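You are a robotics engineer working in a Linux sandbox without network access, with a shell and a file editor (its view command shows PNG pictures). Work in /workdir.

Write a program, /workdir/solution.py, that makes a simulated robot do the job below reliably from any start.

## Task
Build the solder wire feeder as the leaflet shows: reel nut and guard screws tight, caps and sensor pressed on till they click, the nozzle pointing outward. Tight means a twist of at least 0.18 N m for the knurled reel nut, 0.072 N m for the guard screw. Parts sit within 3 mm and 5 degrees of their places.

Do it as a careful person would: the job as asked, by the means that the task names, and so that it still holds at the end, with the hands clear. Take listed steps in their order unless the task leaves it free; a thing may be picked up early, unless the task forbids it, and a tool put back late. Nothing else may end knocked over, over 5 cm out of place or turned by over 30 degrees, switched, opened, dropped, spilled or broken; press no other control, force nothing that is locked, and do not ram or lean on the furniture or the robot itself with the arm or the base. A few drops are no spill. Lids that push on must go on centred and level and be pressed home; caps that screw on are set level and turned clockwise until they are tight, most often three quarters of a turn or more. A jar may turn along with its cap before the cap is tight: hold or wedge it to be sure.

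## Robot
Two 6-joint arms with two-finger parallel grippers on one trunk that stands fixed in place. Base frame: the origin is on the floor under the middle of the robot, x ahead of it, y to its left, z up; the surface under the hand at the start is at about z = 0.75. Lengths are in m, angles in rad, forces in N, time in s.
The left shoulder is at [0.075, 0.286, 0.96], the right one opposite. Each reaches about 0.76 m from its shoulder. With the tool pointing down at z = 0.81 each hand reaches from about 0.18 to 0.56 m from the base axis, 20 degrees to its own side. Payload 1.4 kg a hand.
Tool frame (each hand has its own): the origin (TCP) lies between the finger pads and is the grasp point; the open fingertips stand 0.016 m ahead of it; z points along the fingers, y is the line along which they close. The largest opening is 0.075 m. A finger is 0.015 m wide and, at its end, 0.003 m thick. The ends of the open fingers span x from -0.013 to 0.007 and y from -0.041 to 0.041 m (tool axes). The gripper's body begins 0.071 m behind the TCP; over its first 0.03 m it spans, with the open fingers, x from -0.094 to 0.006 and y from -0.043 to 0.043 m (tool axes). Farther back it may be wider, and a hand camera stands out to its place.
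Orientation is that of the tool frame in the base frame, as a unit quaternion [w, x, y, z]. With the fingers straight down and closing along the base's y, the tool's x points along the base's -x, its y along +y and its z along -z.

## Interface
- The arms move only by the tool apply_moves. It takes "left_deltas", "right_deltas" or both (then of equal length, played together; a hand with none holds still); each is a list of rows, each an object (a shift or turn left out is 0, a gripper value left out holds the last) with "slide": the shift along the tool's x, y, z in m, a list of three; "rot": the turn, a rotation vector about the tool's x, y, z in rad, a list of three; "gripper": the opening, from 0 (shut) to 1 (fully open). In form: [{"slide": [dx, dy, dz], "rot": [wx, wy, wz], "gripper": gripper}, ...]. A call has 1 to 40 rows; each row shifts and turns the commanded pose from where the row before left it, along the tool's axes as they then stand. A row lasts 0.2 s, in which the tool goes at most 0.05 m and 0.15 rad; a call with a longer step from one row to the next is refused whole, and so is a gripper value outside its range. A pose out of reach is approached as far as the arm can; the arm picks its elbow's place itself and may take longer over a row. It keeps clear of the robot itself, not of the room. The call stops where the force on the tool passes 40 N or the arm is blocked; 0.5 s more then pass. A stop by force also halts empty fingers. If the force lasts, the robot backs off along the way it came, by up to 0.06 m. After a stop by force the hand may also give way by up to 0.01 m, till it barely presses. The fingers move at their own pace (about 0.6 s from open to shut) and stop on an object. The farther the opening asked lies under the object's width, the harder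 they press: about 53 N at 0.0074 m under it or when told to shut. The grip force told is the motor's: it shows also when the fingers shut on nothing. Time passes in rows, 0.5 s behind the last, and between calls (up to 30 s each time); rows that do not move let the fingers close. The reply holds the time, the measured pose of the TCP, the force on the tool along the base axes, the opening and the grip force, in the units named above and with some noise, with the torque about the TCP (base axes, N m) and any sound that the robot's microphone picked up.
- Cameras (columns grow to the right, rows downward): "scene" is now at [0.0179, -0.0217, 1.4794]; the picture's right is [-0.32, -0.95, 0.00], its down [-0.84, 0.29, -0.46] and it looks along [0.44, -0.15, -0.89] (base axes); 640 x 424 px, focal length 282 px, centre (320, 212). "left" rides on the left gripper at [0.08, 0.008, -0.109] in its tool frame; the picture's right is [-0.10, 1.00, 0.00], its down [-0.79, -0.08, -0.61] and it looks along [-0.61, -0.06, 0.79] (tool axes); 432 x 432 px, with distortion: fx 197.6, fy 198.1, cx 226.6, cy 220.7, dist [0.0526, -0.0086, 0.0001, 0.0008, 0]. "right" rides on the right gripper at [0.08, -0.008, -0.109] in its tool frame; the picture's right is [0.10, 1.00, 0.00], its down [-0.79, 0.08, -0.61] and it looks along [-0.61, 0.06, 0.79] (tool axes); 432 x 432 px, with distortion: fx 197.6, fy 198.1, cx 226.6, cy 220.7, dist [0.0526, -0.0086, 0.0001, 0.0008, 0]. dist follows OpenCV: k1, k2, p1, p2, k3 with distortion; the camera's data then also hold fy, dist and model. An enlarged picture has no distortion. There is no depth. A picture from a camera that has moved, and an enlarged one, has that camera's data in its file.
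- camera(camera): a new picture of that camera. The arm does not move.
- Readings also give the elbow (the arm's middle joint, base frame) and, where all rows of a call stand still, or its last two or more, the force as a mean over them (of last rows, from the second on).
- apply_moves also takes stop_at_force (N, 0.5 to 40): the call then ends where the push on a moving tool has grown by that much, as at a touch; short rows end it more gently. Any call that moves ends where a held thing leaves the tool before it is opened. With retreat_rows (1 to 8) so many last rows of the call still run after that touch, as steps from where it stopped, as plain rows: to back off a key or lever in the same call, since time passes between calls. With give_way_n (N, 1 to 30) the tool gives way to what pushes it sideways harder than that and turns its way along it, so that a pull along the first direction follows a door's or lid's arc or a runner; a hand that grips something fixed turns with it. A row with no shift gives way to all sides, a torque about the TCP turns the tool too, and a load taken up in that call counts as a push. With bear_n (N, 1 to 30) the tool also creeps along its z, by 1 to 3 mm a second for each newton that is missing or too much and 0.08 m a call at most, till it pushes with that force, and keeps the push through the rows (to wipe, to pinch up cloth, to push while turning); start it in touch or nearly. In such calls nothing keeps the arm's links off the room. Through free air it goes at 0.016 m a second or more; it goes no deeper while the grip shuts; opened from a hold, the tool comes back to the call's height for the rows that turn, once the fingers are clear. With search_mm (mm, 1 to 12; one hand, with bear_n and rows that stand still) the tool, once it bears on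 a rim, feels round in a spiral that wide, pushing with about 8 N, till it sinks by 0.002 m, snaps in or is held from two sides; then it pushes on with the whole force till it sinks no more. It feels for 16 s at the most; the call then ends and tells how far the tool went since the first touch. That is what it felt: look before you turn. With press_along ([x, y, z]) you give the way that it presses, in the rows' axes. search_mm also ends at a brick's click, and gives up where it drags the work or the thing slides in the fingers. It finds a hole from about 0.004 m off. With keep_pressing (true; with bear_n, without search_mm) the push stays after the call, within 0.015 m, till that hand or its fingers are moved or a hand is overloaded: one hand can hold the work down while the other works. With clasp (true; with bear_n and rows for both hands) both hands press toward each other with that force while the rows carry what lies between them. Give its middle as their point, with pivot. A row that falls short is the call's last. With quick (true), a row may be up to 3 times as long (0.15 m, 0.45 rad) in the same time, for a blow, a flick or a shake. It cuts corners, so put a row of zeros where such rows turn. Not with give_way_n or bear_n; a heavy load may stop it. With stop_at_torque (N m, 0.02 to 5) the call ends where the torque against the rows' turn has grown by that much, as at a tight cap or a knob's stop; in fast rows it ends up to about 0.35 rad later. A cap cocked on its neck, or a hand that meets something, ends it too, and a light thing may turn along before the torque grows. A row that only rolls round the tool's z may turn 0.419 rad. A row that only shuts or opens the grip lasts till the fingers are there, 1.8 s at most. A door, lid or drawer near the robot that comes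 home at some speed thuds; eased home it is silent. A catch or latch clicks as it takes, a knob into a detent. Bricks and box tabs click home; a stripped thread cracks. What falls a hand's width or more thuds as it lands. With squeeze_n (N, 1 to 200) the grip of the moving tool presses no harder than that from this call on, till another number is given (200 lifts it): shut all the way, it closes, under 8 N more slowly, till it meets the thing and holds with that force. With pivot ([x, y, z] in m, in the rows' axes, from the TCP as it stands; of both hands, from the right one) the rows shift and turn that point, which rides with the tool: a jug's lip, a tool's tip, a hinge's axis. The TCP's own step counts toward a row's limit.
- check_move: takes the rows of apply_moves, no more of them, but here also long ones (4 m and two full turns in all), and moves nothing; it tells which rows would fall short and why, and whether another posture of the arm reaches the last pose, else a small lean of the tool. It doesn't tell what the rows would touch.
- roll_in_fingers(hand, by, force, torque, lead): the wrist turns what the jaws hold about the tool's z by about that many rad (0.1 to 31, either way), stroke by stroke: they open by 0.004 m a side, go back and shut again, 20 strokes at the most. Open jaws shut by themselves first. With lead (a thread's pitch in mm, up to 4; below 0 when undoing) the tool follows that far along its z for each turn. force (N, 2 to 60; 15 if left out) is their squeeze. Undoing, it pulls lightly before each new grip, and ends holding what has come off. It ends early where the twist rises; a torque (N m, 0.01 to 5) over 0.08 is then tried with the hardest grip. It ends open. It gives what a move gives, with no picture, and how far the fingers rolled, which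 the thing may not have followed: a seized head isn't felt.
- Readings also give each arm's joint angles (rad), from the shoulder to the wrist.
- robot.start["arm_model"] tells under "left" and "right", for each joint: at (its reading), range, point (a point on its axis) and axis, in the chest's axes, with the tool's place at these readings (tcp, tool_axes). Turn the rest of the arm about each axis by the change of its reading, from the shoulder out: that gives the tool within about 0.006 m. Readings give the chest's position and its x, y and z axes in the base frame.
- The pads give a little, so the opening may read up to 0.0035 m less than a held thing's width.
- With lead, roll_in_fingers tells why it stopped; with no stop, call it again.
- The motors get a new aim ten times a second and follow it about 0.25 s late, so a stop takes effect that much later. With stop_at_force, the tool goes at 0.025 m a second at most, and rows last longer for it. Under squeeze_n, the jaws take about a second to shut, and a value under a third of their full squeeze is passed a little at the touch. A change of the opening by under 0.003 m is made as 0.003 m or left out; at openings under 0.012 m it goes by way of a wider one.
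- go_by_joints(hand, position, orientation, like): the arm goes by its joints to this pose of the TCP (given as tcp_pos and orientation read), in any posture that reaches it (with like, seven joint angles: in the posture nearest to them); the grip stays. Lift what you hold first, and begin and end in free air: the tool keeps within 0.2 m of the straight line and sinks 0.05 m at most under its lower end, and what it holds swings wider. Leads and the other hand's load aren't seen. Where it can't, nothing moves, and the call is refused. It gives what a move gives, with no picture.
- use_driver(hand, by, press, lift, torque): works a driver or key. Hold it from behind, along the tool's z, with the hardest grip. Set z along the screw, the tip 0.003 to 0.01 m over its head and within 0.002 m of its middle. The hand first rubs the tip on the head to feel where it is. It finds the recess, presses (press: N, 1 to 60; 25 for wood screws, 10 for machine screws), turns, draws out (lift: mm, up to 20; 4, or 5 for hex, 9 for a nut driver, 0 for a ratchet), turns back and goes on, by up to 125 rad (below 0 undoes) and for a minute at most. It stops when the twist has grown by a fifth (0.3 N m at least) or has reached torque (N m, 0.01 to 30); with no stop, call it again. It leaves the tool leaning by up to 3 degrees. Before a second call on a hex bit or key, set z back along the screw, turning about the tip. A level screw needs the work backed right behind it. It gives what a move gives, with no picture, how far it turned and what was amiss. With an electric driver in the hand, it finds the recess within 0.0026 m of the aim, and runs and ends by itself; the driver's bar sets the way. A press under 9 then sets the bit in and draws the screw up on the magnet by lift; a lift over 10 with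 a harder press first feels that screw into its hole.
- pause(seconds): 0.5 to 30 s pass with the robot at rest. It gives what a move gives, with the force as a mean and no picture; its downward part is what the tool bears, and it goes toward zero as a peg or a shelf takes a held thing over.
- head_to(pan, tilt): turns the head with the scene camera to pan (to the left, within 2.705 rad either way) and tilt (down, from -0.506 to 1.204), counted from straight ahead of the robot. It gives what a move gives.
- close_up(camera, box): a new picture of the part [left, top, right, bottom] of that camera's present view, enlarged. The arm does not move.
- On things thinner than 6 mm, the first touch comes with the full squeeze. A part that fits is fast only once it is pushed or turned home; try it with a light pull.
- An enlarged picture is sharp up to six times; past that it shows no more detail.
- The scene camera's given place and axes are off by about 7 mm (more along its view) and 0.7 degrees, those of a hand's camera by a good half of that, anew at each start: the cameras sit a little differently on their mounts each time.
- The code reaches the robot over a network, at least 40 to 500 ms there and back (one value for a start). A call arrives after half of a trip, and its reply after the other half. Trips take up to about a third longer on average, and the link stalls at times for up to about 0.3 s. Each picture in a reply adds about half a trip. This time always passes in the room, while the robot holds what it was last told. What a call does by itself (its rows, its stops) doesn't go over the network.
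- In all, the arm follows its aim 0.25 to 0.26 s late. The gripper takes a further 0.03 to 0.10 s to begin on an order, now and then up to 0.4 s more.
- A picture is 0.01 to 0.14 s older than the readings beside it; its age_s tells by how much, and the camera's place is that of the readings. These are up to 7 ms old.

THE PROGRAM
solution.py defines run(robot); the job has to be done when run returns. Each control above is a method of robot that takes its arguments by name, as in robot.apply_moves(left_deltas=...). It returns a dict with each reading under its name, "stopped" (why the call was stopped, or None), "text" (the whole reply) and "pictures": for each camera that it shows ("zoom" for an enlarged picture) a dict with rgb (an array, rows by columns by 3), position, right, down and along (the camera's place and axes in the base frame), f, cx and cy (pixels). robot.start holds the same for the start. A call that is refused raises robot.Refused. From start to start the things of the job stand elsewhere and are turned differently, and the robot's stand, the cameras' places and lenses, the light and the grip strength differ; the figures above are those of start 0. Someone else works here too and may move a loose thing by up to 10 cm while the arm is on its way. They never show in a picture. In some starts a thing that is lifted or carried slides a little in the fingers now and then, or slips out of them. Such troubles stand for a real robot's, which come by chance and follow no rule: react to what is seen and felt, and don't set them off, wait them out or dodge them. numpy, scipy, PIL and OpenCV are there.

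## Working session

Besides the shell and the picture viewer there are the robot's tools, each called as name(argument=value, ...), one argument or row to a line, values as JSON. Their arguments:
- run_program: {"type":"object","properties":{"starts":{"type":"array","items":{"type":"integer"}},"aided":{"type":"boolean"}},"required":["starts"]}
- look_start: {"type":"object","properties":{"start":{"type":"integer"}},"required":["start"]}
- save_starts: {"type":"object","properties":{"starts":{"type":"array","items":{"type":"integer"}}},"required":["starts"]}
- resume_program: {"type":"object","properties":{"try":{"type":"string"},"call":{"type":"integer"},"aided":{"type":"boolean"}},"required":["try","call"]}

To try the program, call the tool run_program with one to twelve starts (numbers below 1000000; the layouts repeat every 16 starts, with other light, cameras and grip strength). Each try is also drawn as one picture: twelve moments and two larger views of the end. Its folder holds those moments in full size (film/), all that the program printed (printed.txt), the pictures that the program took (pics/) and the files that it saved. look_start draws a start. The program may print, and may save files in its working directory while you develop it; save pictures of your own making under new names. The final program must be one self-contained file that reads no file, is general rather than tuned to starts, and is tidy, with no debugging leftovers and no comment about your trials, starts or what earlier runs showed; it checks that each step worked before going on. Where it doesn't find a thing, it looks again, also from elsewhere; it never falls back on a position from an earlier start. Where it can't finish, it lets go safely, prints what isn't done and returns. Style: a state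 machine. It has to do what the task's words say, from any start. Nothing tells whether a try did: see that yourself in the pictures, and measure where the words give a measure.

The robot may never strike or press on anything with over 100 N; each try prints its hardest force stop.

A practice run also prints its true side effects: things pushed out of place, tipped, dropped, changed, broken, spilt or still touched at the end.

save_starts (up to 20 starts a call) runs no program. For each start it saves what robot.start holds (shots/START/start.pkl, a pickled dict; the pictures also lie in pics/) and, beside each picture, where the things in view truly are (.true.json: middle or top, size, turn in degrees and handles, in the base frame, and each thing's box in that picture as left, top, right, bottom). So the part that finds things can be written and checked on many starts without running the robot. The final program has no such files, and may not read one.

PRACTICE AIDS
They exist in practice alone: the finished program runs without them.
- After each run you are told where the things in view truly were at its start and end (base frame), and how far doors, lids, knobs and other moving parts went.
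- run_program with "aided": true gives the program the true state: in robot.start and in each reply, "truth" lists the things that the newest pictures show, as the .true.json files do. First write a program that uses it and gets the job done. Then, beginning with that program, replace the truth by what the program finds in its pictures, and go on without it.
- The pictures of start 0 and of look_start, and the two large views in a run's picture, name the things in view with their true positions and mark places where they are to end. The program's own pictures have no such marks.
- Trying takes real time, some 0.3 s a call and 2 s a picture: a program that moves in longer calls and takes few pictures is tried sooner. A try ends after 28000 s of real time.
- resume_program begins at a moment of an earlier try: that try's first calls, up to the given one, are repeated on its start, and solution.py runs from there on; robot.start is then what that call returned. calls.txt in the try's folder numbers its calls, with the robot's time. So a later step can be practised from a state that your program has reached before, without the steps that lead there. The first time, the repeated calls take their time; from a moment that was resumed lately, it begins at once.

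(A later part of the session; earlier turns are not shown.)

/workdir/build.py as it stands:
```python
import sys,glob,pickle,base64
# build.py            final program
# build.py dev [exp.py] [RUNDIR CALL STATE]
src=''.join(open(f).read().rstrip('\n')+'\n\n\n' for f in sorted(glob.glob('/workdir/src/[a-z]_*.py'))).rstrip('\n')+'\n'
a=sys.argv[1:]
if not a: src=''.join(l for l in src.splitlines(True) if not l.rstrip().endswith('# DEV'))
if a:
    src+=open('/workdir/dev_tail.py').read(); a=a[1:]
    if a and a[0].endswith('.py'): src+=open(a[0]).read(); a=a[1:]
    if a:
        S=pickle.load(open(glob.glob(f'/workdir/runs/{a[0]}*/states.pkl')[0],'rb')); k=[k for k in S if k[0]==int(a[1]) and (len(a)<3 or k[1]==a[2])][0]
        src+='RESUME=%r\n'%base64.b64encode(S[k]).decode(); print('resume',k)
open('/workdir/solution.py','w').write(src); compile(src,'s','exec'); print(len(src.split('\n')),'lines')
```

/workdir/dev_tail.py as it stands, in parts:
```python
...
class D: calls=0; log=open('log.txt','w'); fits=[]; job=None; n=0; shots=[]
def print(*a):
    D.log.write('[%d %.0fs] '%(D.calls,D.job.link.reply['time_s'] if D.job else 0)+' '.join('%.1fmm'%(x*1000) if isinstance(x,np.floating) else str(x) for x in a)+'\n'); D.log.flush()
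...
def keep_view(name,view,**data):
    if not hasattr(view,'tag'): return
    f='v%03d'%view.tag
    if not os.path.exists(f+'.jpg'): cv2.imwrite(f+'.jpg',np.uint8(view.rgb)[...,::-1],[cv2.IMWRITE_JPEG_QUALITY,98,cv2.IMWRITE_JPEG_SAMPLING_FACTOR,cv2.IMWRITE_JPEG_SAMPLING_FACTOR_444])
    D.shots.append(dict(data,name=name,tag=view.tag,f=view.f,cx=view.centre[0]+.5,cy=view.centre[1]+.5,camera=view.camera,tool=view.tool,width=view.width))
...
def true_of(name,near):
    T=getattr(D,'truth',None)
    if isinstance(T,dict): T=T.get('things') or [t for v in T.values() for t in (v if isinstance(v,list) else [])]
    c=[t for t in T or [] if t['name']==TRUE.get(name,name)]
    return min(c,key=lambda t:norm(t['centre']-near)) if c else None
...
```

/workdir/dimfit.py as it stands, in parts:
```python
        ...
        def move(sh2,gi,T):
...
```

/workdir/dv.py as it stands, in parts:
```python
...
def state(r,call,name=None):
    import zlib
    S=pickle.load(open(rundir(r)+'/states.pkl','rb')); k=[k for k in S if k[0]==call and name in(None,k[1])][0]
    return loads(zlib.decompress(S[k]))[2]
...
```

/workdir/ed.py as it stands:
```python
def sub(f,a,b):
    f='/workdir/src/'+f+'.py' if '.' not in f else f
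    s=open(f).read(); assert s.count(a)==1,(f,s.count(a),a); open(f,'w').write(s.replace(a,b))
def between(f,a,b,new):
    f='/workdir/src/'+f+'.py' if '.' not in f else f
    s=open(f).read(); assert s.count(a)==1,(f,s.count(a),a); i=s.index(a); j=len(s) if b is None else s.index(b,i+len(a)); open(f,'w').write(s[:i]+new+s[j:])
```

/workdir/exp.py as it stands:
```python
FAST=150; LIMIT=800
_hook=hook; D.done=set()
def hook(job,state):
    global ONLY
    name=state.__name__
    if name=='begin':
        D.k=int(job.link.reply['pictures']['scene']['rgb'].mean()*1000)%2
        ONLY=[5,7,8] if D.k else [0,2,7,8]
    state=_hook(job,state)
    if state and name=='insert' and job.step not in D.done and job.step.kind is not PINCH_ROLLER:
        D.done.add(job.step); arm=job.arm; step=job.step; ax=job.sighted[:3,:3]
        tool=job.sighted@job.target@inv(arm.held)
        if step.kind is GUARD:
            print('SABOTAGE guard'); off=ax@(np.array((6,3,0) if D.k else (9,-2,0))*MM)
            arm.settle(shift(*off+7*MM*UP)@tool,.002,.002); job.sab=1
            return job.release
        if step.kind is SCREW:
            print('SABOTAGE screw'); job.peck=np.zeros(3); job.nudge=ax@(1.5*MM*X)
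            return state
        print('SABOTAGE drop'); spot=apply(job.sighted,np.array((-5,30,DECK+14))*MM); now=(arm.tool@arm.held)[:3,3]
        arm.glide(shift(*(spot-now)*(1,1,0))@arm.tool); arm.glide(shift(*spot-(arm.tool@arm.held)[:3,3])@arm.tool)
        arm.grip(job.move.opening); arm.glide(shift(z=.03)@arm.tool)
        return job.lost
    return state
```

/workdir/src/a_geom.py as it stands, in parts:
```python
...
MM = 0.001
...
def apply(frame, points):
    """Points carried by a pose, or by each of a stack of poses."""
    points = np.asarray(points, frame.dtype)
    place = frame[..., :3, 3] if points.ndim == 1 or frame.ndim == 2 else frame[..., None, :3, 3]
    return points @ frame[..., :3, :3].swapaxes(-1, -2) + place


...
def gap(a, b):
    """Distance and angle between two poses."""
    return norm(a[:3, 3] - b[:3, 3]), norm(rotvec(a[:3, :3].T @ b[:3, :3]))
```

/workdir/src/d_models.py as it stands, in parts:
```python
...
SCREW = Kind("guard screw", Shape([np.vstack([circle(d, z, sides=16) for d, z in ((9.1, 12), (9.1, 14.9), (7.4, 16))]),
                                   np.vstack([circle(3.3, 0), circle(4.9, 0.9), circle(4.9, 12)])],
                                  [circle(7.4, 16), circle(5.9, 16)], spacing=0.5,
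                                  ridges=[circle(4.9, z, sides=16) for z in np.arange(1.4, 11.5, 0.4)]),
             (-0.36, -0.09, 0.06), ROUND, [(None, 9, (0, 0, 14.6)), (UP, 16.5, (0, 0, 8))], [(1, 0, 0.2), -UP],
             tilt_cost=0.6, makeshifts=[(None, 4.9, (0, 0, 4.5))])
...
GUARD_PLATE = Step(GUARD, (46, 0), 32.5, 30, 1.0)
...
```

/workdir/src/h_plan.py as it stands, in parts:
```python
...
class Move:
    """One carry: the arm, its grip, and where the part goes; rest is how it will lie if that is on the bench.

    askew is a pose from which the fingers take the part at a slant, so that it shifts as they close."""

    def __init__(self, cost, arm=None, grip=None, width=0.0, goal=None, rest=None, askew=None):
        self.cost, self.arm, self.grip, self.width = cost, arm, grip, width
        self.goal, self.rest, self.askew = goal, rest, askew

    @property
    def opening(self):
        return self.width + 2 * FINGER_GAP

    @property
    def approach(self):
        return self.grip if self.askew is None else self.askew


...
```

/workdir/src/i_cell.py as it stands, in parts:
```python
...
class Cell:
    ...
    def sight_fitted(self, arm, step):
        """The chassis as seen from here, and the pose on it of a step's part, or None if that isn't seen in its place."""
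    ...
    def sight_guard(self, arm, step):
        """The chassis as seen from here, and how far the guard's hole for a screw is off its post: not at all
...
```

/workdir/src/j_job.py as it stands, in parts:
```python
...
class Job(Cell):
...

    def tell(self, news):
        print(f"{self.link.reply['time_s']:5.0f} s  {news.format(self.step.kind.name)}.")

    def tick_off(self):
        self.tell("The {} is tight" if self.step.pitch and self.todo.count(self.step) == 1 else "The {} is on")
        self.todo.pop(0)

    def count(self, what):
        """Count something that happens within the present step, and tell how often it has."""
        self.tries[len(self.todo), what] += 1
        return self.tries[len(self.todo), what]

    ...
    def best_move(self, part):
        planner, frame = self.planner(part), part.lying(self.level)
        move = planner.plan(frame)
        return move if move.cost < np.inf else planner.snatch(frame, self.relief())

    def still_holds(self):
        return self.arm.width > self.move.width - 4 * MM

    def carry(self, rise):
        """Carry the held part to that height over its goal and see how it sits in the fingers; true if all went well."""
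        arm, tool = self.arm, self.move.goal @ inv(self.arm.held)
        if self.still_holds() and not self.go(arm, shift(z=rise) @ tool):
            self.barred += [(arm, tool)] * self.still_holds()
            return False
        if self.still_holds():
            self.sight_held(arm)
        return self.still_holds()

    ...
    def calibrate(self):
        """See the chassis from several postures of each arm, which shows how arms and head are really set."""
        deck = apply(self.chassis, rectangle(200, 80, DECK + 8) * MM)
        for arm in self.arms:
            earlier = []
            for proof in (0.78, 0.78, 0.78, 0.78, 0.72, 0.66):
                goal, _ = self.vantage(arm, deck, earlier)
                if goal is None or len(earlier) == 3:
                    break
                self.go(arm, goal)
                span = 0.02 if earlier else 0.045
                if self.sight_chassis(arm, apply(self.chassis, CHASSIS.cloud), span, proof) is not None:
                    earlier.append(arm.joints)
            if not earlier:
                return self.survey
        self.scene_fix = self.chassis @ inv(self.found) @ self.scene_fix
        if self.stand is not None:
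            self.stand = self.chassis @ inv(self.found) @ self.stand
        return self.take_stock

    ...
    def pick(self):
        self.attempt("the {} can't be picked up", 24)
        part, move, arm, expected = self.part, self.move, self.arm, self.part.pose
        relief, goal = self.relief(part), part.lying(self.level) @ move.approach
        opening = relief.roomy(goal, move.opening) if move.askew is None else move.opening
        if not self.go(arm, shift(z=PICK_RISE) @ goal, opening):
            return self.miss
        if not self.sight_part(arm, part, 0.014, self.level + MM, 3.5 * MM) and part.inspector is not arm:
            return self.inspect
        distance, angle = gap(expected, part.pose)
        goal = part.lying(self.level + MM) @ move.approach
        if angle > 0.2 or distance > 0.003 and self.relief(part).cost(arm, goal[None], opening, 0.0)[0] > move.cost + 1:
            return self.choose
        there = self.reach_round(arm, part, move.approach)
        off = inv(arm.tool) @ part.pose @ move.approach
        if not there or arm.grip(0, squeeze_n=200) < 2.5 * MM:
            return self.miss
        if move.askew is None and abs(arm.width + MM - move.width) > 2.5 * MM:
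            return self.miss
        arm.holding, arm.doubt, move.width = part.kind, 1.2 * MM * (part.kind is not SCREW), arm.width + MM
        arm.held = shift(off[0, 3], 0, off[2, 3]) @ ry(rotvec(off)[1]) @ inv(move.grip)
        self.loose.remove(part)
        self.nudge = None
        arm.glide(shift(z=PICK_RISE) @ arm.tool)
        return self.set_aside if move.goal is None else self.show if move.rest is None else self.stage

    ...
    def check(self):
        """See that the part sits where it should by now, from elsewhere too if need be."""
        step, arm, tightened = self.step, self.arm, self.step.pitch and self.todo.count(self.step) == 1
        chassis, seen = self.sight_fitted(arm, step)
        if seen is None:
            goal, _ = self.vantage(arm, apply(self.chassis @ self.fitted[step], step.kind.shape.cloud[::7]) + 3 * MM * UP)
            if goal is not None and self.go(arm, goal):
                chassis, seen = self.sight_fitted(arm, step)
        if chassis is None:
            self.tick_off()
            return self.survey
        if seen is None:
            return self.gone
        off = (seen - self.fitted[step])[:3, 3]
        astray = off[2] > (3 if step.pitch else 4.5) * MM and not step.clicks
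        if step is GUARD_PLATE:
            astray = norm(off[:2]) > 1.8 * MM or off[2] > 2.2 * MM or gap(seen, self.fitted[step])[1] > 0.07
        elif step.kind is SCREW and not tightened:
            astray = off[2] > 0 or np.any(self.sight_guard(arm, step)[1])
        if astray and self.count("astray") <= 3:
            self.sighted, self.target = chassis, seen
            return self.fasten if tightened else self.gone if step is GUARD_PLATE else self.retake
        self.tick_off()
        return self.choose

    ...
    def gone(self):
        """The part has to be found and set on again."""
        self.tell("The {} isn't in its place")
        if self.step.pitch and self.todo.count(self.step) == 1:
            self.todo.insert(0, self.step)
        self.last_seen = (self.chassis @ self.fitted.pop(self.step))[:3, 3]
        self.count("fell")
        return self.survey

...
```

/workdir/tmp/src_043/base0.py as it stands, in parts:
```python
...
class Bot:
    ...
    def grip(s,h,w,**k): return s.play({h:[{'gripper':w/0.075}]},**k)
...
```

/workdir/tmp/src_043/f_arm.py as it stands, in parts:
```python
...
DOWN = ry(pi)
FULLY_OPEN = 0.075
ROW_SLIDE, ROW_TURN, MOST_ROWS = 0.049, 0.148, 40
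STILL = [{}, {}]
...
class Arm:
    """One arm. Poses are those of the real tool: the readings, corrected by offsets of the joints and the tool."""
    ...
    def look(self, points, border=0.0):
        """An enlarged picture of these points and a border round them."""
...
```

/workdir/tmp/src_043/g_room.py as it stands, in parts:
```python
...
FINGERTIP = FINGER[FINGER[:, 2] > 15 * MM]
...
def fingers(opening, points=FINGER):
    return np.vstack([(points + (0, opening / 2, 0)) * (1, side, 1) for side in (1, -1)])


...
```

View /workdir/tmp/a.png

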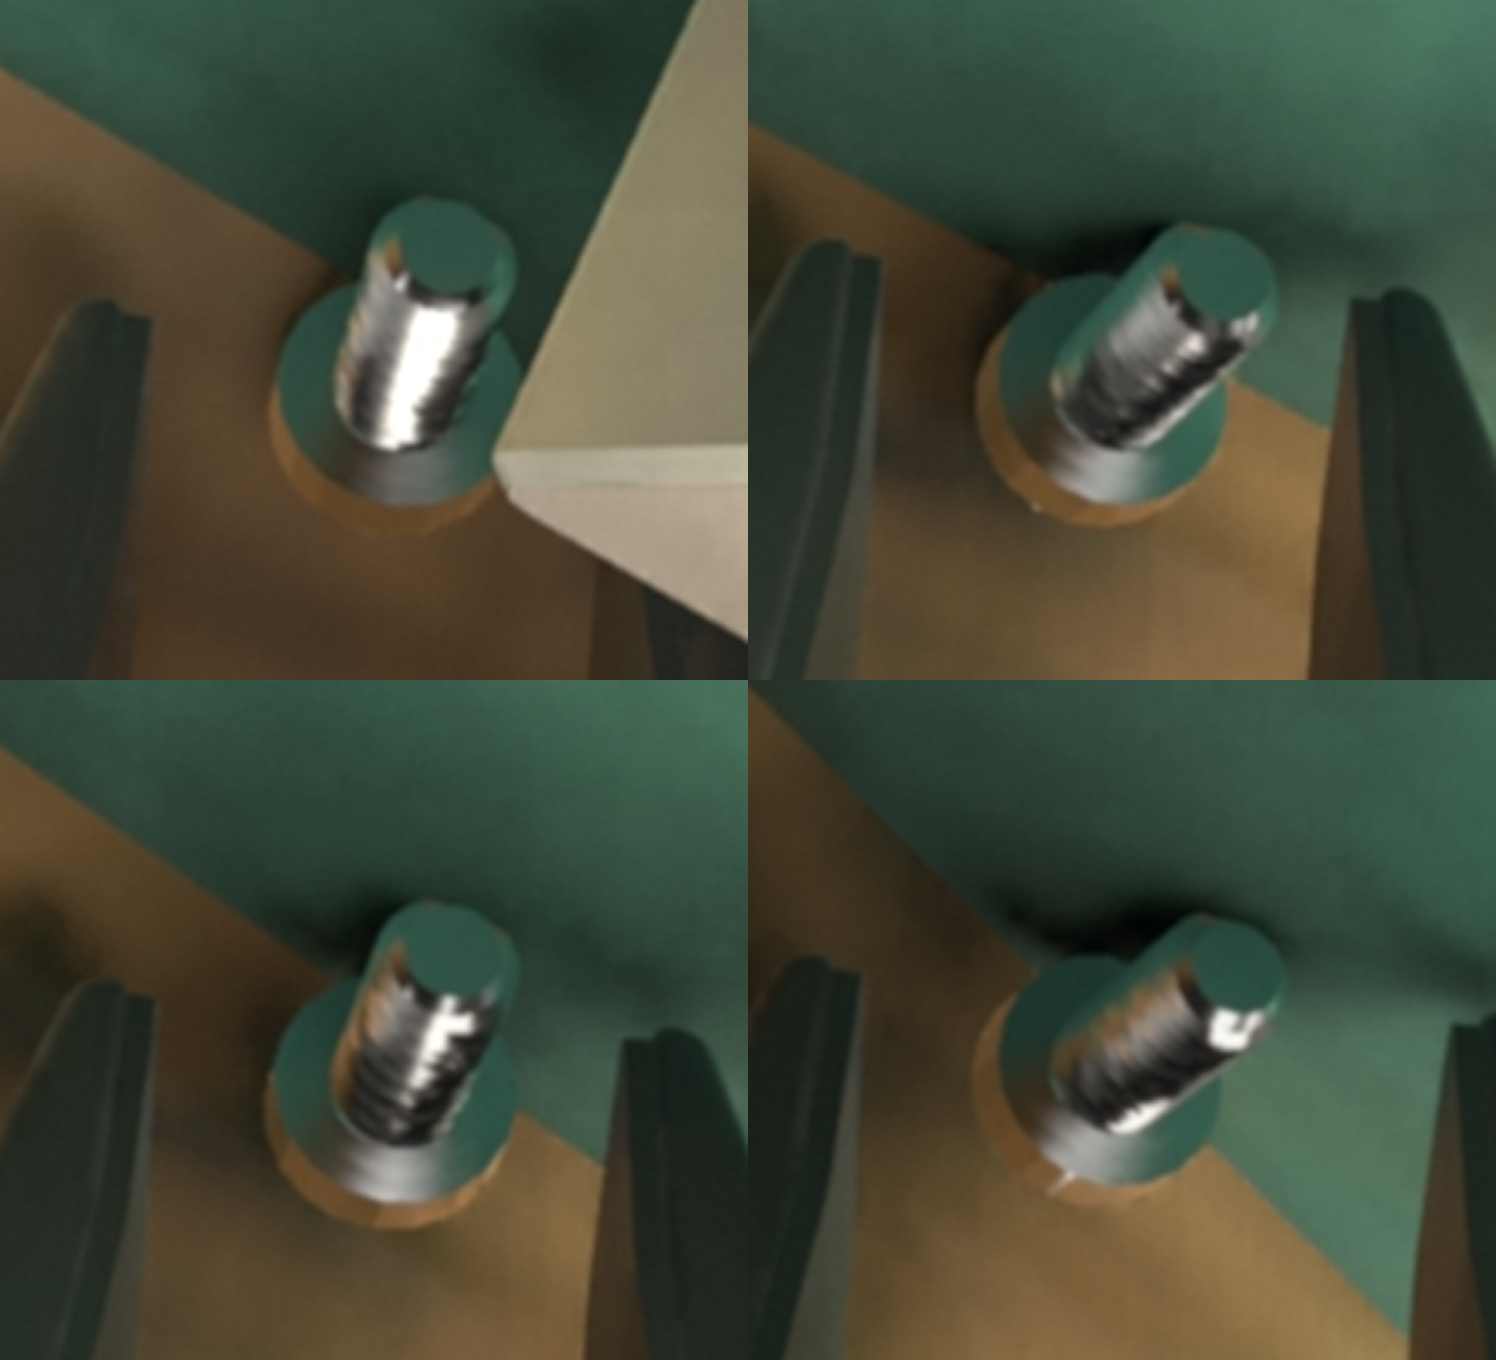

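```bash
cd /workdir && O=a python t72.py 043_start110 415 930 8 .44; O=b python t72.py 043_start111 490 760 8 .44; cat only.py; awk '$2>425 && $2<560' runs/043_start110/calls.txt | awk '{printf "%s:%d%s ",$1,$2,($4=="close_up"?"c":$4=="camera"?"C":"")}'
```

```text
56
40
FAST=150; ONLY=[7,8,9,10,11]
219:428 220:430 221:432 222:433 223:434 224:436 225:436c 226:440c 227:447 228:447c 229:449 230:451 231:452 232:454 233:456 234:456c 235:458 236:459 237:460 238:461 239:463 240:471 241:471c 242:473 243:473c 244:475 245:478 246:479 247:480 248:481 249:490 250:490c 251:492 252:493 253:495 254:497 255:497c 256:499 257:500 258:502 259:503 260:504 261:506 262:506C 263:511 264:511c 265:515 266:515c 267:516c 268:521c 269:528 270:528c 271:530 272:533 273:534 274:535 275:537 276:537c 277:541c 278:546 279:546C 280:547c 281:547c 282:547c 283:547c 284:547c 285:547c 286:547c 287:547c 288:548c 
```

View /workdir/tmp/a.png

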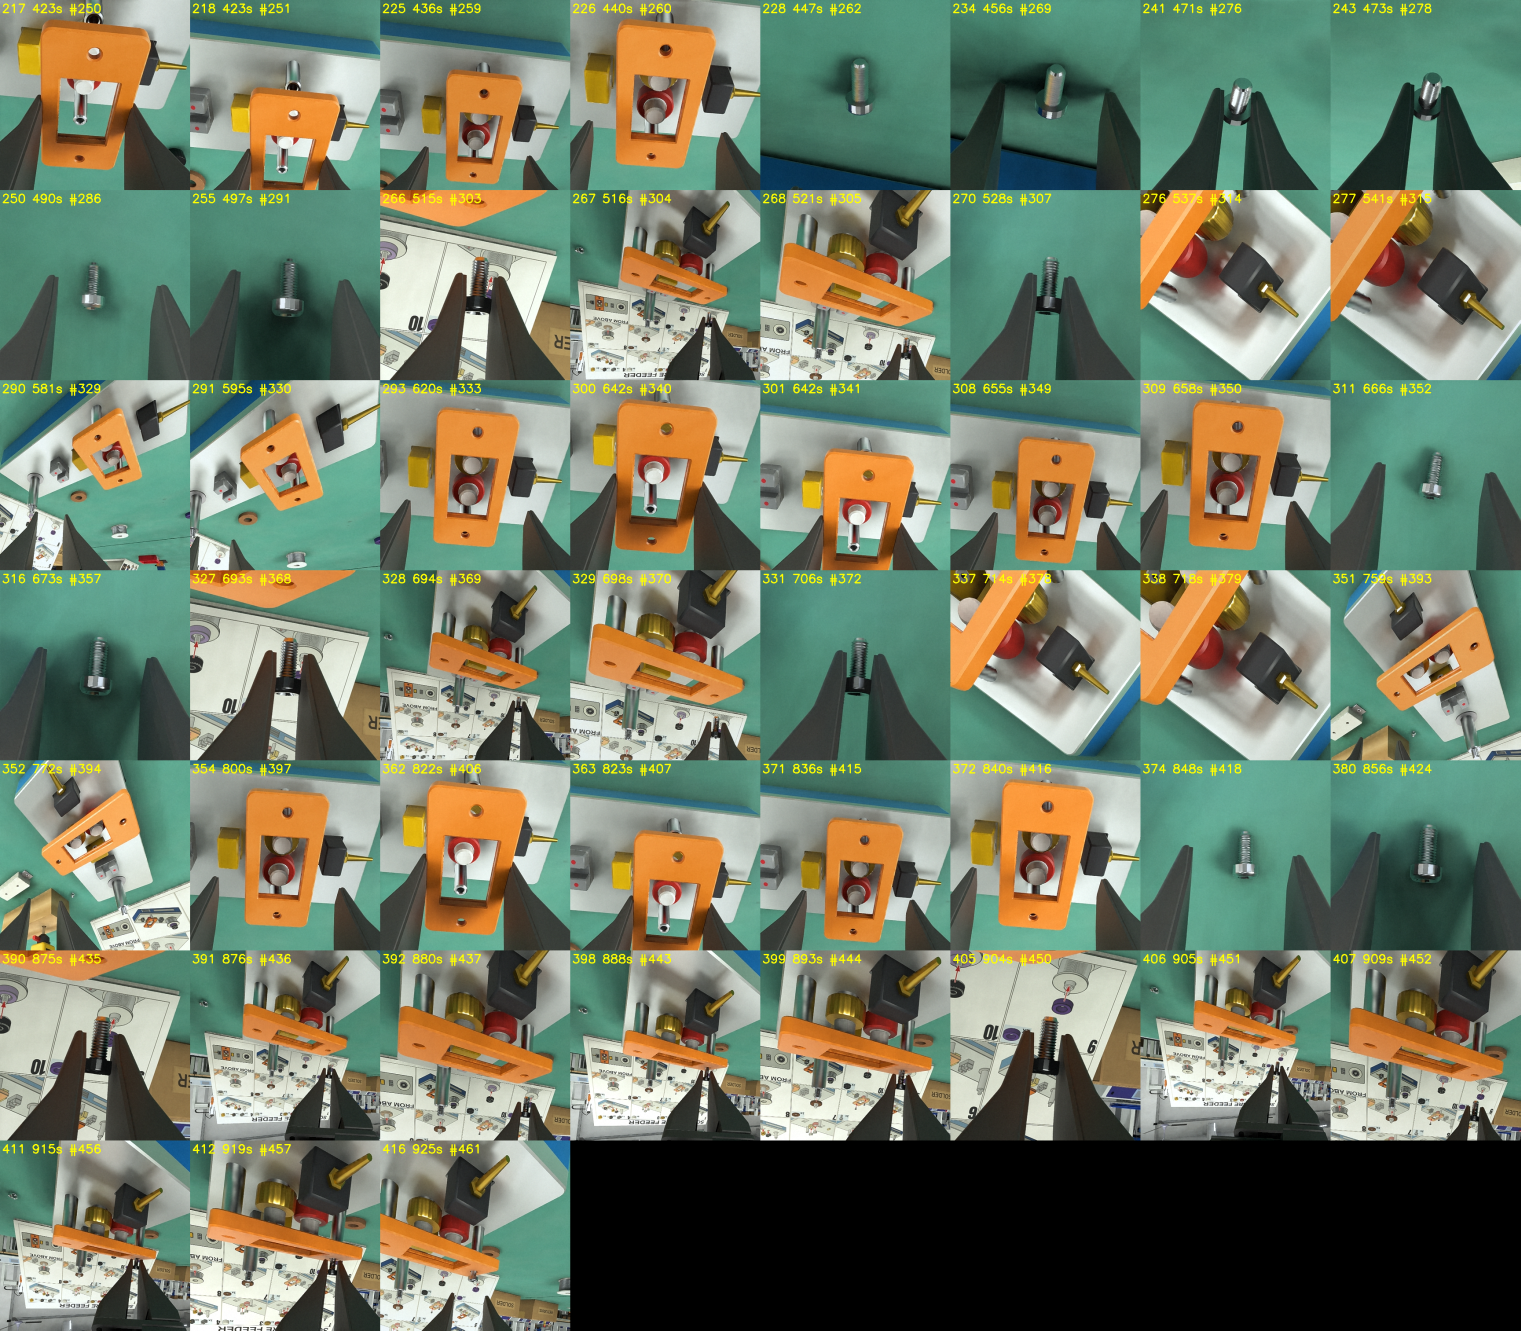

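View /workdir/tmp/b.png

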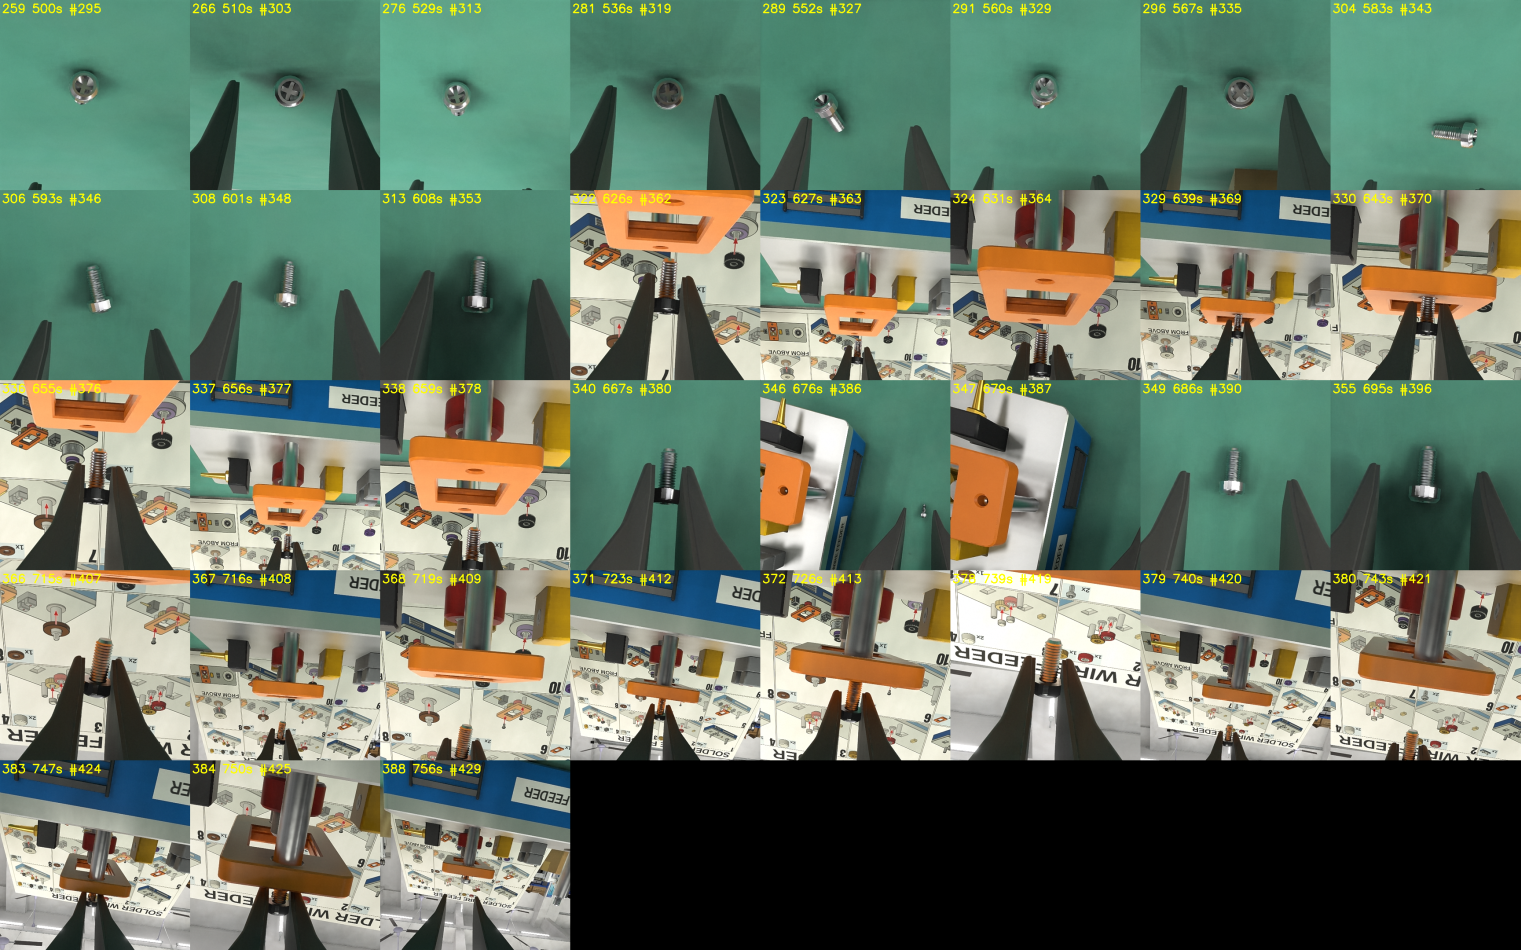

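```bash
cd /workdir && export OMP_NUM_THREADS=1 && awk '$2>190 && $2<262' runs/043_start111/calls.txt | awk '{printf "%s:%d%s ",$1,$2,($4=="close_up"?"c":$4=="camera"?"C":"")}'; O=c python t72.py 043_start111 190 275 6 .5; cat > p73.py <<'E'
from ed import *
sub('f_arm','FULLY_OPEN = 0.075\n','FULLY_OPEN, EMPTY = 0.075, 0.7 * MM\n')
sub('j_job','return self.arm.width > self.move.width - 4 * MM','return self.arm.width > max(self.move.width - 4 * MM, EMPTY)')
sub('j_job','''        if not there or arm.grip(0, squeeze_n=200) < 2.5 * MM:
''','''        if not there or arm.grip(0, squeeze_n=200) < EMPTY:
''')
between('j_job','''        chassis, seen = self.sight_fitted(arm, step)
        if seen is None:''','''            goal, _ = self.vantage''','''        chassis, seen = self.sight_fitted(arm, step)
        if seen is None or step is GUARD_PLATE and self.is_astray(seen):
''')
between('j_job','''        off = (seen - self.fitted[step])[:3, 3]''','''            self.sighted, self.target = chassis, seen''','''        if self.is_astray(seen) and self.count("astray") <= 3:
''')
sub('j_job','''        step, arm, tightened = self.step, self.arm, self.step.pitch and self.todo.count(self.step) == 1
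''','''        step, arm = self.step, self.arm
''')
sub('j_job','return self.fasten if tightened else','return self.fasten if self.tightening else')
sub('j_job','''        if self.step.pitch and self.todo.count(self.step) == 1:
            self.todo.insert''','''        if self.tightening:
            self.todo.insert''')
sub('j_job','''"The {} is tight" if self.step.pitch and self.todo.count(self.step) == 1 else''','''"The {} is tight" if self.tightening else''')
sub('j_job','''    def tell(self, news):''','''    @property
    def tightening(self):
        return self.step.pitch > 0 and self.todo.count(self.step) == 1

    def tell(self, news):''')
sub('j_job','''    def carry(self, rise):''','''    def is_astray(self, seen):
        """Whether the present step's part, seen in that pose on the chassis, sits wrongly."""
        step, place = self.step, self.fitted[self.step]
        off = (seen - place)[:3, 3]
        if step is GUARD_PLATE:
            return norm(off[:2]) > 1.8 * MM or off[2] > 2.2 * MM or gap(seen, place)[1] > 0.07
        if step.kind is SCREW and not self.tightening:
            return off[2] > 0 or np.any(self.sight_guard(self.arm, step)[1])
        return off[2] > (3 if step.pitch else 4.5) * MM and not step.clicks

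    def carry(self, rise):''')
E
PYTHONPATH=. python p73.py && cat > cramp.py <<'E'
ONLY=[8,9]; LIMIT=420; SKIP=False
_hook=hook; _grip=Arm.grip
def _gripped(self,opening,**o):
    j=D.job
    if opening==0 and j.part is not None:
        t=true_of('guard screw',j.part.middle)
        if t: print('   truth screw in tool',apply(inv(self.tool),t['centre'])*1000,'est',apply(inv(self.tool),j.part.middle)*1000,'true-est',(np.array(t['centre'])-j.part.middle)*1000,'tips',(apply(self.tool,fingers(self.width,FINGERTIP))[:,2].min()-j.level)*1000)
    w=_grip(self,opening,**o)
    if opening==0:
        print('   WIDTH %.1f planned %.1f'%(w*1000,j.move.width*1000)); keep_view('grip',self.look(apply(self.tool,[(0,0,0.012)]),0.02))
    return w
Arm.grip=_gripped
def hook(job,state):
    name=state.__name__
    if name=='choose' and not getattr(D,'once',0) and len(job.loose)==2:
        D.once=1; c=[(job.best_move(p).cost,k) for k,p in enumerate(job.loose)]; print('costs',c)
        if TAKE(job): job.loose.pop(max(c)[1]); job.refuted+=[]
        else: D.gone=job.loose.pop(min(c)[1])
        job.todo=job.todo[:1]
    if name=='take_stock' and getattr(D,'gone',None): job.refuted+=[D.gone.middle]*4
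    if name=='show': print('PICKED'); return None
    return _hook(job,state)
def TAKE(job): return False
E
python build.py dev cramp.py
```

```text
98:190 99:190c 100:192c 101:198 102:204 103:204c 104:206 105:207 106:209 107:210 108:212 109:214 110:215 111:216 112:218 113:219 114:220 115:222 116:225 117:227 118:228 119:228c 120:235 121:235c 122:245 123:245 124:246c 125:248 126:249 127:250 128:253 129:254 130:255 131:257 132:258 133:259 134:261 12
2666 lines
```

run_program(
  starts=[6,22,118,14],
  aided=true,
)

```text
start 6: the program ran to its end; ended at 156 s after 71 calls; force stops 0; side effects: sf screw2 is still touched; picture: runs/044_start6/film.png
truly, at the start (base frame, m): feeder chassis middle [0.56, -0.227, 0.806], turned 125.0 degrees; brake disc middle [0.554, 0.08, 0.754], turned -107.0 degrees; solder wire reel middle [0.44, 0.046, 0.768], turned 127.0 degrees; reel collar middle [0.467, 0.122, 0.755], turned 167.0 degrees; drive roller middle [0.373, -0.179, 0.756], turned 31.0 degrees; pinch roller middle [0.327, -0.286, 0.756], turned -45.0 degrees; inlet guide middle [0.624, -0.033, 0.764], turned 176.0 degrees; outlet nozzle middle [0.667, 0.111, 0.764], turned 169.0 degrees; roller guard middle [0.4, -0.537, 0.754], turned 140.0 degrees; knurled reel nut middle [0.356, -0.115, 0.757], turned -168.0 degrees; roller cap middle [0.412, -0.365, 0.755], turned -82.0 degrees; roller cap middle [0.405, -0.309, 0.755], turned 14.0 degrees; wire sensor middle [0.412, -0.062, 0.758], turned 57.0 degrees; guard screw middle [0.469, -0.487, 0.753], turned 119.0 degrees; guard screw middle [0.562, -0.451, 0.753], turned 154.0 degrees; electric cross screwdriver middle [0.614, -0.42, 0.909], turned -90.0 degrees
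truly, at the end (base frame, m): feeder chassis middle [0.56, -0.227, 0.806], turned 125.0 degrees; brake disc middle [0.554, 0.08, 0.754], turned -107.0 degrees; solder wire reel middle [0.44, 0.046, 0.768], turned 127.0 degrees; reel collar middle [0.467, 0.122, 0.755], turned 167.0 degrees; drive roller middle [0.373, -0.179, 0.756], turned 31.0 degrees; pinch roller middle [0.327, -0.286, 0.756], turned -45.0 degrees; inlet guide middle [0.624, -0.033, 0.764], turned 176.0 degrees; outlet nozzle middle [0.667, 0.111, 0.764], turned 169.0 degrees; roller guard middle [0.4, -0.537, 0.754], turned 140.0 degrees; knurled reel nut middle [0.356, -0.115, 0.757], turned -168.0 degrees; roller cap middle [0.412, -0.365, 0.755], turned -82.0 degrees; roller cap middle [0.405, -0.309, 0.755], turned 14.0 degrees; wire sensor middle [0.412, -0.062, 0.758], turned 57.0 degrees; guard screw middle [0.469, -0.487, 0.753], turned 119.0 degrees; guard screw middle [0.364, -0.443, 0.785], turned 2.0 degrees; electric cross screwdriver shaft middle [0.615, -0.42, 0.805], turned to -0.0 degrees (shut 0.0, open 360.0)
truly, parts that move: way bar (green end pushed in: it drives in; red: o slides from -5 (shut) to 5 (open) mm: 5 at the start, 5 to 5 on the way, 5 at the end; electric cross screwdriver shaft turns from 0 (shut) to 360 (open) degrees: -0 at the start, -0 to -0 on the way, -0 at the end
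[] left 1 calls 71 sim 156s real 231s

start 22: the program ran to its end; ended at 129 s after 71 calls; force stops 0; side effects: sf screw2 is still touched; picture: runs/044_start22/film.png
truly, at the start (base frame, m): feeder chassis middle [0.56, -0.227, 0.806], turned 125.0 degrees; brake disc middle [0.554, 0.08, 0.754], turned -107.0 degrees; solder wire reel middle [0.44, 0.046, 0.768], turned 127.0 degrees; reel collar middle [0.467, 0.122, 0.755], turned 167.0 degrees; drive roller middle [0.373, -0.179, 0.756], turned 31.0 degrees; pinch roller middle [0.327, -0.286, 0.756], turned -45.0 degrees; inlet guide middle [0.624, -0.033, 0.764], turned 176.0 degrees; outlet nozzle middle [0.667, 0.111, 0.764], turned 169.0 degrees; roller guard middle [0.4, -0.537, 0.754], turned 140.0 degrees; knurled reel nut middle [0.356, -0.115, 0.757], turned -168.0 degrees; roller cap middle [0.405, -0.309, 0.755], turned 14.0 degrees; wire sensor middle [0.412, -0.062, 0.758], turned 57.0 degrees; guard screw middle [0.469, -0.487, 0.753], turned 119.0 degrees; electric cross screwdriver middle [0.614, -0.42, 0.909], turned -90.0 degrees; cross screwdriver middle [0.615, -0.503, 0.851], turned -90.0 degrees; way bar (green end pushed in: it drives in; red: o middle [0.609, -0.42, 0.858], slid to 0.005 (shut -0.005, open 0.005)
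truly, at the end (base frame, m): feeder chassis middle [0.56, -0.227, 0.806], turned 125.0 degrees; brake disc middle [0.554, 0.08, 0.754], turned -107.0 degrees; solder wire reel middle [0.44, 0.046, 0.768], turned 127.0 degrees; reel collar middle [0.467, 0.122, 0.755], turned 167.0 degrees; drive roller middle [0.373, -0.179, 0.756], turned 31.0 degrees; pinch roller middle [0.327, -0.286, 0.756], turned -45.0 degrees; inlet guide middle [0.624, -0.033, 0.764], turned 176.0 degrees; outlet nozzle middle [0.667, 0.111, 0.764], turned 169.0 degrees; roller guard middle [0.4, -0.537, 0.754], turned 140.0 degrees; knurled reel nut middle [0.356, -0.115, 0.757], turned -168.0 degrees; roller cap middle [0.412, -0.365, 0.755], turned -82.0 degrees; roller cap middle [0.405, -0.309, 0.755], turned 14.0 degrees; wire sensor middle [0.412, -0.062, 0.758], turned 57.0 degrees; guard screw middle [0.469, -0.487, 0.753], turned 119.0 degrees; guard screw middle [0.36, -0.436, 0.791], turned 138.0 degrees; cross screwdriver middle [0.615, -0.503, 0.851], turned -90.0 degrees
truly, parts that move: way bar (green end pushed in: it drives in; red: o slides from -5 (shut) to 5 (open) mm: 5 at the start, 5 to 5 on the way, 5 at the end; electric cross screwdriver shaft turns from 0 (shut) to 360 (open) degrees: -0 at the start, -0 to -0 on the way, -0 at the end
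[] left 1 calls 71 sim 129s real 200s

start 118: the program ran to its end; ended at 137 s after 67 calls; force stops 0; side effects: sf screw2 is still touched; picture: runs/044_start118/film.png
truly, at the start (base frame, m): feeder chassis middle [0.56, -0.227, 0.806], turned 125.0 degrees; brake disc middle [0.554, 0.08, 0.754], turned -107.0 degrees; solder wire reel middle [0.44, 0.046, 0.768], turned 127.0 degrees; reel collar middle [0.467, 0.122, 0.755], turned 167.0 degrees; drive roller middle [0.373, -0.179, 0.756], turned 31.0 degrees; pinch roller middle [0.327, -0.286, 0.756], turned -45.0 degrees; inlet guide middle [0.624, -0.033, 0.764], turned 176.0 degrees; outlet nozzle middle [0.667, 0.111, 0.764], turned 169.0 degrees; roller guard middle [0.4, -0.537, 0.754], turned 140.0 degrees; knurled reel nut middle [0.356, -0.115, 0.757], turned -168.0 degrees; roller cap middle [0.412, -0.365, 0.755], turned -82.0 degrees; roller cap middle [0.405, -0.309, 0.755], turned 14.0 degrees; wire sensor middle [0.412, -0.062, 0.758], turned 57.0 degrees; guard screw middle [0.469, -0.487, 0.753], turned 119.0 degrees; guard screw middle [0.562, -0.451, 0.753], turned 154.0 degrees; electric cross screwdriver middle [0.614, -0.42, 0.909], turned -90.0 degrees
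truly, at the end (base frame, m): feeder chassis middle [0.56, -0.227, 0.806], turned 125.0 degrees; brake disc middle [0.554, 0.08, 0.754], turned -107.0 degrees; solder wire reel middle [0.44, 0.046, 0.768], turned 127.0 degrees; reel collar middle [0.467, 0.122, 0.755], turned 167.0 degrees; drive roller middle [0.373, -0.179, 0.756], turned 31.0 degrees; pinch roller middle [0.327, -0.286, 0.756], turned -45.0 degrees; inlet guide middle [0.624, -0.033, 0.764], turned 176.0 degrees; outlet nozzle middle [0.667, 0.111, 0.764], turned 169.0 degrees; roller guard middle [0.4, -0.537, 0.754], turned 140.0 degrees; knurled reel nut middle [0.356, -0.115, 0.757], turned -168.0 degrees; roller cap middle [0.412, -0.365, 0.755], turned -82.0 degrees; roller cap middle [0.405, -0.309, 0.755], turned 14.0 degrees; wire sensor middle [0.412, -0.062, 0.758], turned 57.0 degrees; guard screw middle [0.469, -0.487, 0.753], turned 119.0 degrees; guard screw middle [0.353, -0.441, 0.786], turned -35.0 degrees; cross screwdriver middle [0.615, -0.503, 0.851], turned -90.0 degrees
[] left 1 calls 67 sim 137s real 204s

start 14: the program ran to its end; ended at 130 s after 70 calls; force stops 0; side effects: sf screw2 is still touched; picture: runs/044_start14/film.png
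truly, at the start (base frame, m): feeder chassis middle [0.525, -0.134, 0.806], turned 177.0 degrees; brake disc middle [0.608, 0.008, 0.754], turned -86.0 degrees; solder wire reel middle [0.601, 0.278, 0.768], turned -91.0 degrees; reel collar middle [0.402, 0.276, 0.755], turned 150.0 degrees; drive roller middle [0.403, -0.382, 0.756], turned -173.0 degrees; pinch roller middle [0.524, -0.409, 0.756], turned -84.0 degrees; inlet guide middle [0.447, 0.028, 0.764], turned -75.0 degrees; outlet nozzle middle [0.626, 0.111, 0.764], turned -66.0 degrees; roller guard middle [0.513, -0.514, 0.754], turned -46.0 degrees; knurled reel nut middle [0.366, 0.031, 0.757], turned -137.0 degrees; roller cap middle [0.329, -0.203, 0.755], turned -125.0 degrees; roller cap middle [0.374, -0.304, 0.755], turned -19.0 degrees; wire sensor middle [0.444, 0.103, 0.758], turned -76.0 degrees; cross screwdriver middle [0.615, -0.403, 0.851], turned -90.0 degrees; electric cross screwdriver middle [0.614, -0.32, 0.909], turned -90.0 degrees; way bar (green end pushed in: it drives in; red: o middle [0.609, -0.32, 0.858], slid to 0.005 (shut -0.005, open 0.005)
truly, at the end (base frame, m): feeder chassis middle [0.525, -0.134, 0.806], turned 177.0 degrees; brake disc middle [0.608, 0.008, 0.754], turned -86.0 degrees; solder wire reel middle [0.601, 0.278, 0.768], turned -91.0 degrees; reel collar middle [0.402, 0.276, 0.755], turned 150.0 degrees; drive roller middle [0.403, -0.382, 0.756], turned -173.0 degrees; pinch roller middle [0.524, -0.409, 0.756], turned -84.0 degrees; inlet guide middle [0.447, 0.028, 0.764], turned -75.0 degrees; outlet nozzle middle [0.626, 0.111, 0.764], turned -66.0 degrees; roller guard middle [0.513, -0.514, 0.754], turned -46.0 degrees; knurled reel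 nut middle [0.366, 0.031, 0.757], turned -137.0 degrees; roller cap middle [0.329, -0.203, 0.755], turned -125.0 degrees; roller cap middle [0.374, -0.304, 0.755], turned -19.0 degrees; wire sensor middle [0.444, 0.103, 0.758], turned -76.0 degrees; guard screw middle [0.468, -0.224, 0.753], turned -24.0 degrees; guard screw middle [0.427, -0.245, 0.786], turned -15.0 degrees; electric cross screwdriver shaft middle [0.615, -0.32, 0.805], turned to -0.0 degrees (shut 0.0, open 360.0)
truly, parts that move: way bar (green end pushed in: it drives in; red: o slides from -5 (shut) to 5 (open) mm: 5 at the start, 5 to 5 on the way, 5 at the end; electric cross screwdriver shaft turns from 0 (shut) to 360 (open) degrees: -0 at the start, -0 to -0 on the way, -0 at the end
[] left 1 calls 70 sim 130s real 202s
```

```bash
cd /workdir; for s in 6 22 118 14; do echo == $s; python lg.py 044_start$s/../044_start$s 28 80 2>/dev/null | grep -vE "chassis|cpu|stock|SEARCH|TAKE_" | cut -c1-190; done
```

```text
== 6
29 costs [(np.float64(8.17013679910684), 0), (np.float64(3.5718039238543455), 1)]
29 INSPECT 
32 lying guard screw 0.63 [-0.4 1.4 0] [0 0 3.5]
32 PICK guard screw [562.6 -458 753.1] cost 7.9 right tilt -30>0 SNATCH 12
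35 lying guard screw 0.55 [-1.4 -3.4 0] [0 0 -1.7]
35 lying guard screw 0.30 [1.2 -0.8 0] [0 0 0]
35 PICK guard screw [561.1 -461.3 753.1] cost 7.2 right tilt 44>0 SNATCH 4
37 lying guard screw 0.67 [2.4 5.1 0] [0 0 -170.3]
40 touch 0.5mm -0.5mm [-5.8 -0.1 5.7]
42 lying guard screw 0.37 [-4.2 -7.5 0] [0 0 146.5]
42 lying guard screw 0.17 [-4.2 -3.4 0] [0 0 0]
46 settle 4 True [0.6 1 0.2] [0.2 -0.6 0.1]
46 truth screw in tool [4.5 6.2 17.2] est [4.5 0.4 16.2] true-est [-3.9 4.1 -1.1] tips 1618.9mm
47 WIDTH 2.6 planned 6.9
49 SET_ASIDE 
49 STAGE 
51 held guard screw 0.81 w2.6 [0 0 -0.1] [-0.1 -0.1 -0.1]
53 put [0.1 -2.2 1.8] [-0.6 -0.1 0.1] [0 1.8 6.3]
56 PICK guard screw [371.4 -432.3 752.1] cost 1.6 right tilt -10>69 mount
58 lying guard screw 0.71 [-1.1 -8.5 0] [0 0 -0]
62 touch 0.4mm -0.6mm [-0.4 -0.7 5.7]
64 lying guard screw 0.68 [0.6 -0.2 0] [0 0 1.7]
68 settle 4 True [0.6 -0.3 -0.2] [-0.2 -0.1 -0.2]
68 truth screw in tool [11.3 -5 16.3] est [7.2 -0.7 14.5] true-est [-3.5 4.9 -1.1] tips 950.6mm
69 WIDTH 7.8 planned 9.0
71 PICKED

== 22
30 costs [(np.float64(8.6382783217831), 0), (np.float64(3.571669736053613), 1)]
30 INSPECT 
33 lying guard screw 0.75 [-2.4 -1.6 0] [0 0 -1.8]
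33 PICK guard screw [560.8 -459.5 752.8] cost 8.0 right tilt -26>0 SNATCH 14
35 lying guard screw 0.63 [0.6 0.3 0] [0 0 5.2]
39 touch -1.0mm -2.0mm [-5.4 1.2 6.9]
41 lying guard screw 0.68 [-0.1 0 0] [0 0 -3.5]
42 truth screw in tool [2.1 -4.7 15.4] est [1.1 0.1 16.5] true-est [-4.3 2.4 0.6] tips -429.8mm
43 WIDTH 2.4 planned 6.9
45 SET_ASIDE 
45 STAGE 
48 held guard screw 0.98 w2.4 [1 0.1 2.4] [0 -11.3 0.1]
48 SET_ASIDE 
48 STAGE 
50 held guard screw 0.97 w2.4 [-0.4 0 0.5] [0 -0.1 0]
52 put [0 -1 1.2] [-0.9 0.4 0.2] [-0.1 1.6 4.1]
55 PICK guard screw [373.9 -433.2 751.8] cost 1.4 right tilt -20>59 mount
57 lying guard screw 0.76 [-6.2 -2.5 0] [0 0 -11.5]
57 PICK guard screw [369.1 -436.7 752.8] cost 0.9 right tilt -30>49 mount
59 lying guard screw 0.73 [-0.8 -1.1 0] [0 0 1.7]
62 touch -0.5mm -1.5mm [-1.9 -4.5 4.8]
64 lying guard screw 0.59 [0.4 1.7 0] [0 0 -1.7]
64 lying guard screw 0.40 [-2.6 -1.8 0] [0 0 0]
68 settle 4 True [0.5 -0.3 -0.5] [-0.1 -0.4 0.2]
68 truth screw in tool [5.8 -5.1 17.1] est [4.5 -0.6 16.6] true-est [-2.5 4 0.1] tips -288.3mm
69 WIDTH 7.6 planned 9.0
71 PICKED

== 118
29 costs [(np.float64(3.571933407720398), 0), (np.float64(7.861263429460554), 1)]
29 INSPECT 
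32 lying guard screw 0.80 [-0.7 -3.3 0] [0 0 -1.7]
32 PICK guard screw [562.5 -460.5 751.9] cost 8.0 right tilt -30>0 SNATCH 16
34 lying guard screw 0.66 [-0.5 1.3 0] [0 0 5.2]
39 touch -1.1mm -2.1mm [-5.5 2.4 4.6]
41 lying guard screw 0.61 [0.1 1.1 0] [0 0 -3.5]
41 lying guard screw 0.46 [3.2 4.7 0] [0 0 -0]
44 truth screw in tool [1.1 -5.4 13.6] est [0.9 -0.1 16.1] true-est [-5.5 1.4 1.7] tips -521.5mm
45 WIDTH 2.5 planned 6.9
47 SET_ASIDE 
47 STAGE 
49 held guard screw 0.79 w2.5 [0.8 -0.1 0.9] [-0.3 -0.3 1]
51 put [-2 -2.3 0.7] [-1.2 0.9 0.2] [0.1 1.6 5.7]
54 PICK guard screw [366 -435 750.9] cost 0.9 right tilt -30>49 mount
56 lying guard screw 0.78 [-3.2 -4.9 0] [0 0 5.2]
60 touch -1.2mm -2.2mm [-1.8 -4.1 3.8]
62 lying guard screw 0.61 [0.6 1.7 0] [0 0 -0]
62 lying guard screw 0.37 [-2.4 -1.5 0] [0 0 0]
64 truth screw in tool [5.3 -4.9 15.3] est [4.4 -0.1 16.8] true-est [-3.4 3.3 1.7] tips -632.8mm
65 WIDTH 7.9 planned 9.0
67 PICKED

== 14
29 costs [(np.float64(9.04007038555371), 0), (np.float64(1.9449685344241212), 1)]
29 INSPECT 
32 lying guard screw 0.73 [-1.2 0 0] [0 0 0]
32 PICK guard screw [631.5 -255.6 751.2] cost 9.0 right tilt 29>0 SNATCH 27
34 lying guard screw 0.72 [-1.9 0.2 0] [0 0 0]
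37 touch -0.8mm -1.8mm [1 1.1 7.2]
39 lying guard screw 0.64 [0.9 -1.7 0] [0 0 1.7]
43 settle 4 True [1.3 0 -0.4] [0.1 -0.1 -0.4]
43 truth screw in tool [-3.1 7.3 17.8] est [2 -1.8 19.5] true-est [4.9 9.2 2] tips 469.2mm
44 WIDTH 8.1 planned 11.0
46 SET_ASIDE 
46 STAGE 
48 held guard screw 0.76 w8.1 [1.3 -0.2 1.6] [6.7 7.5 7.9]
48 SET_ASIDE 
48 STAGE 
50 held guard screw 0.86 w8.1 [-1 -1.4 2.2] [7.2 1.9 7]
50 SET_ASIDE 
50 STAGE 
52 held guard screw 0.91 w8.1 [-0.4 -0.3 0.5] [1.6 -0.1 1.3]
54 put [-0.2 1.4 -1.6] [0.5 -0.1 0.1] [-1.9 -0.7 4.9]
57 PICK guard screw [426 -245 750.2] cost 1.2 right tilt 20>-59 mount
59 lying guard screw 0.62 [0.8 -1.2 0] [0 0 1.7]
59 lying guard screw 0.54 [-1.8 -3.6 0] [0 0 0]
62 touch -0.2mm -1.2mm [-2 -0.3 6.6]
64 lying guard screw 0.52 [-0.1 0.1 0] [0 0 -1.7]
64 lying guard screw 0.37 [-2.2 -2 0] [0 0 0]
67 truth screw in tool [-10 0.7 17.7] est [-2.4 0.1 16.5] true-est [5.5 5.3 1.4] tips 711.3mm
68 WIDTH 7.8 planned 9.0
70 PICKED
```

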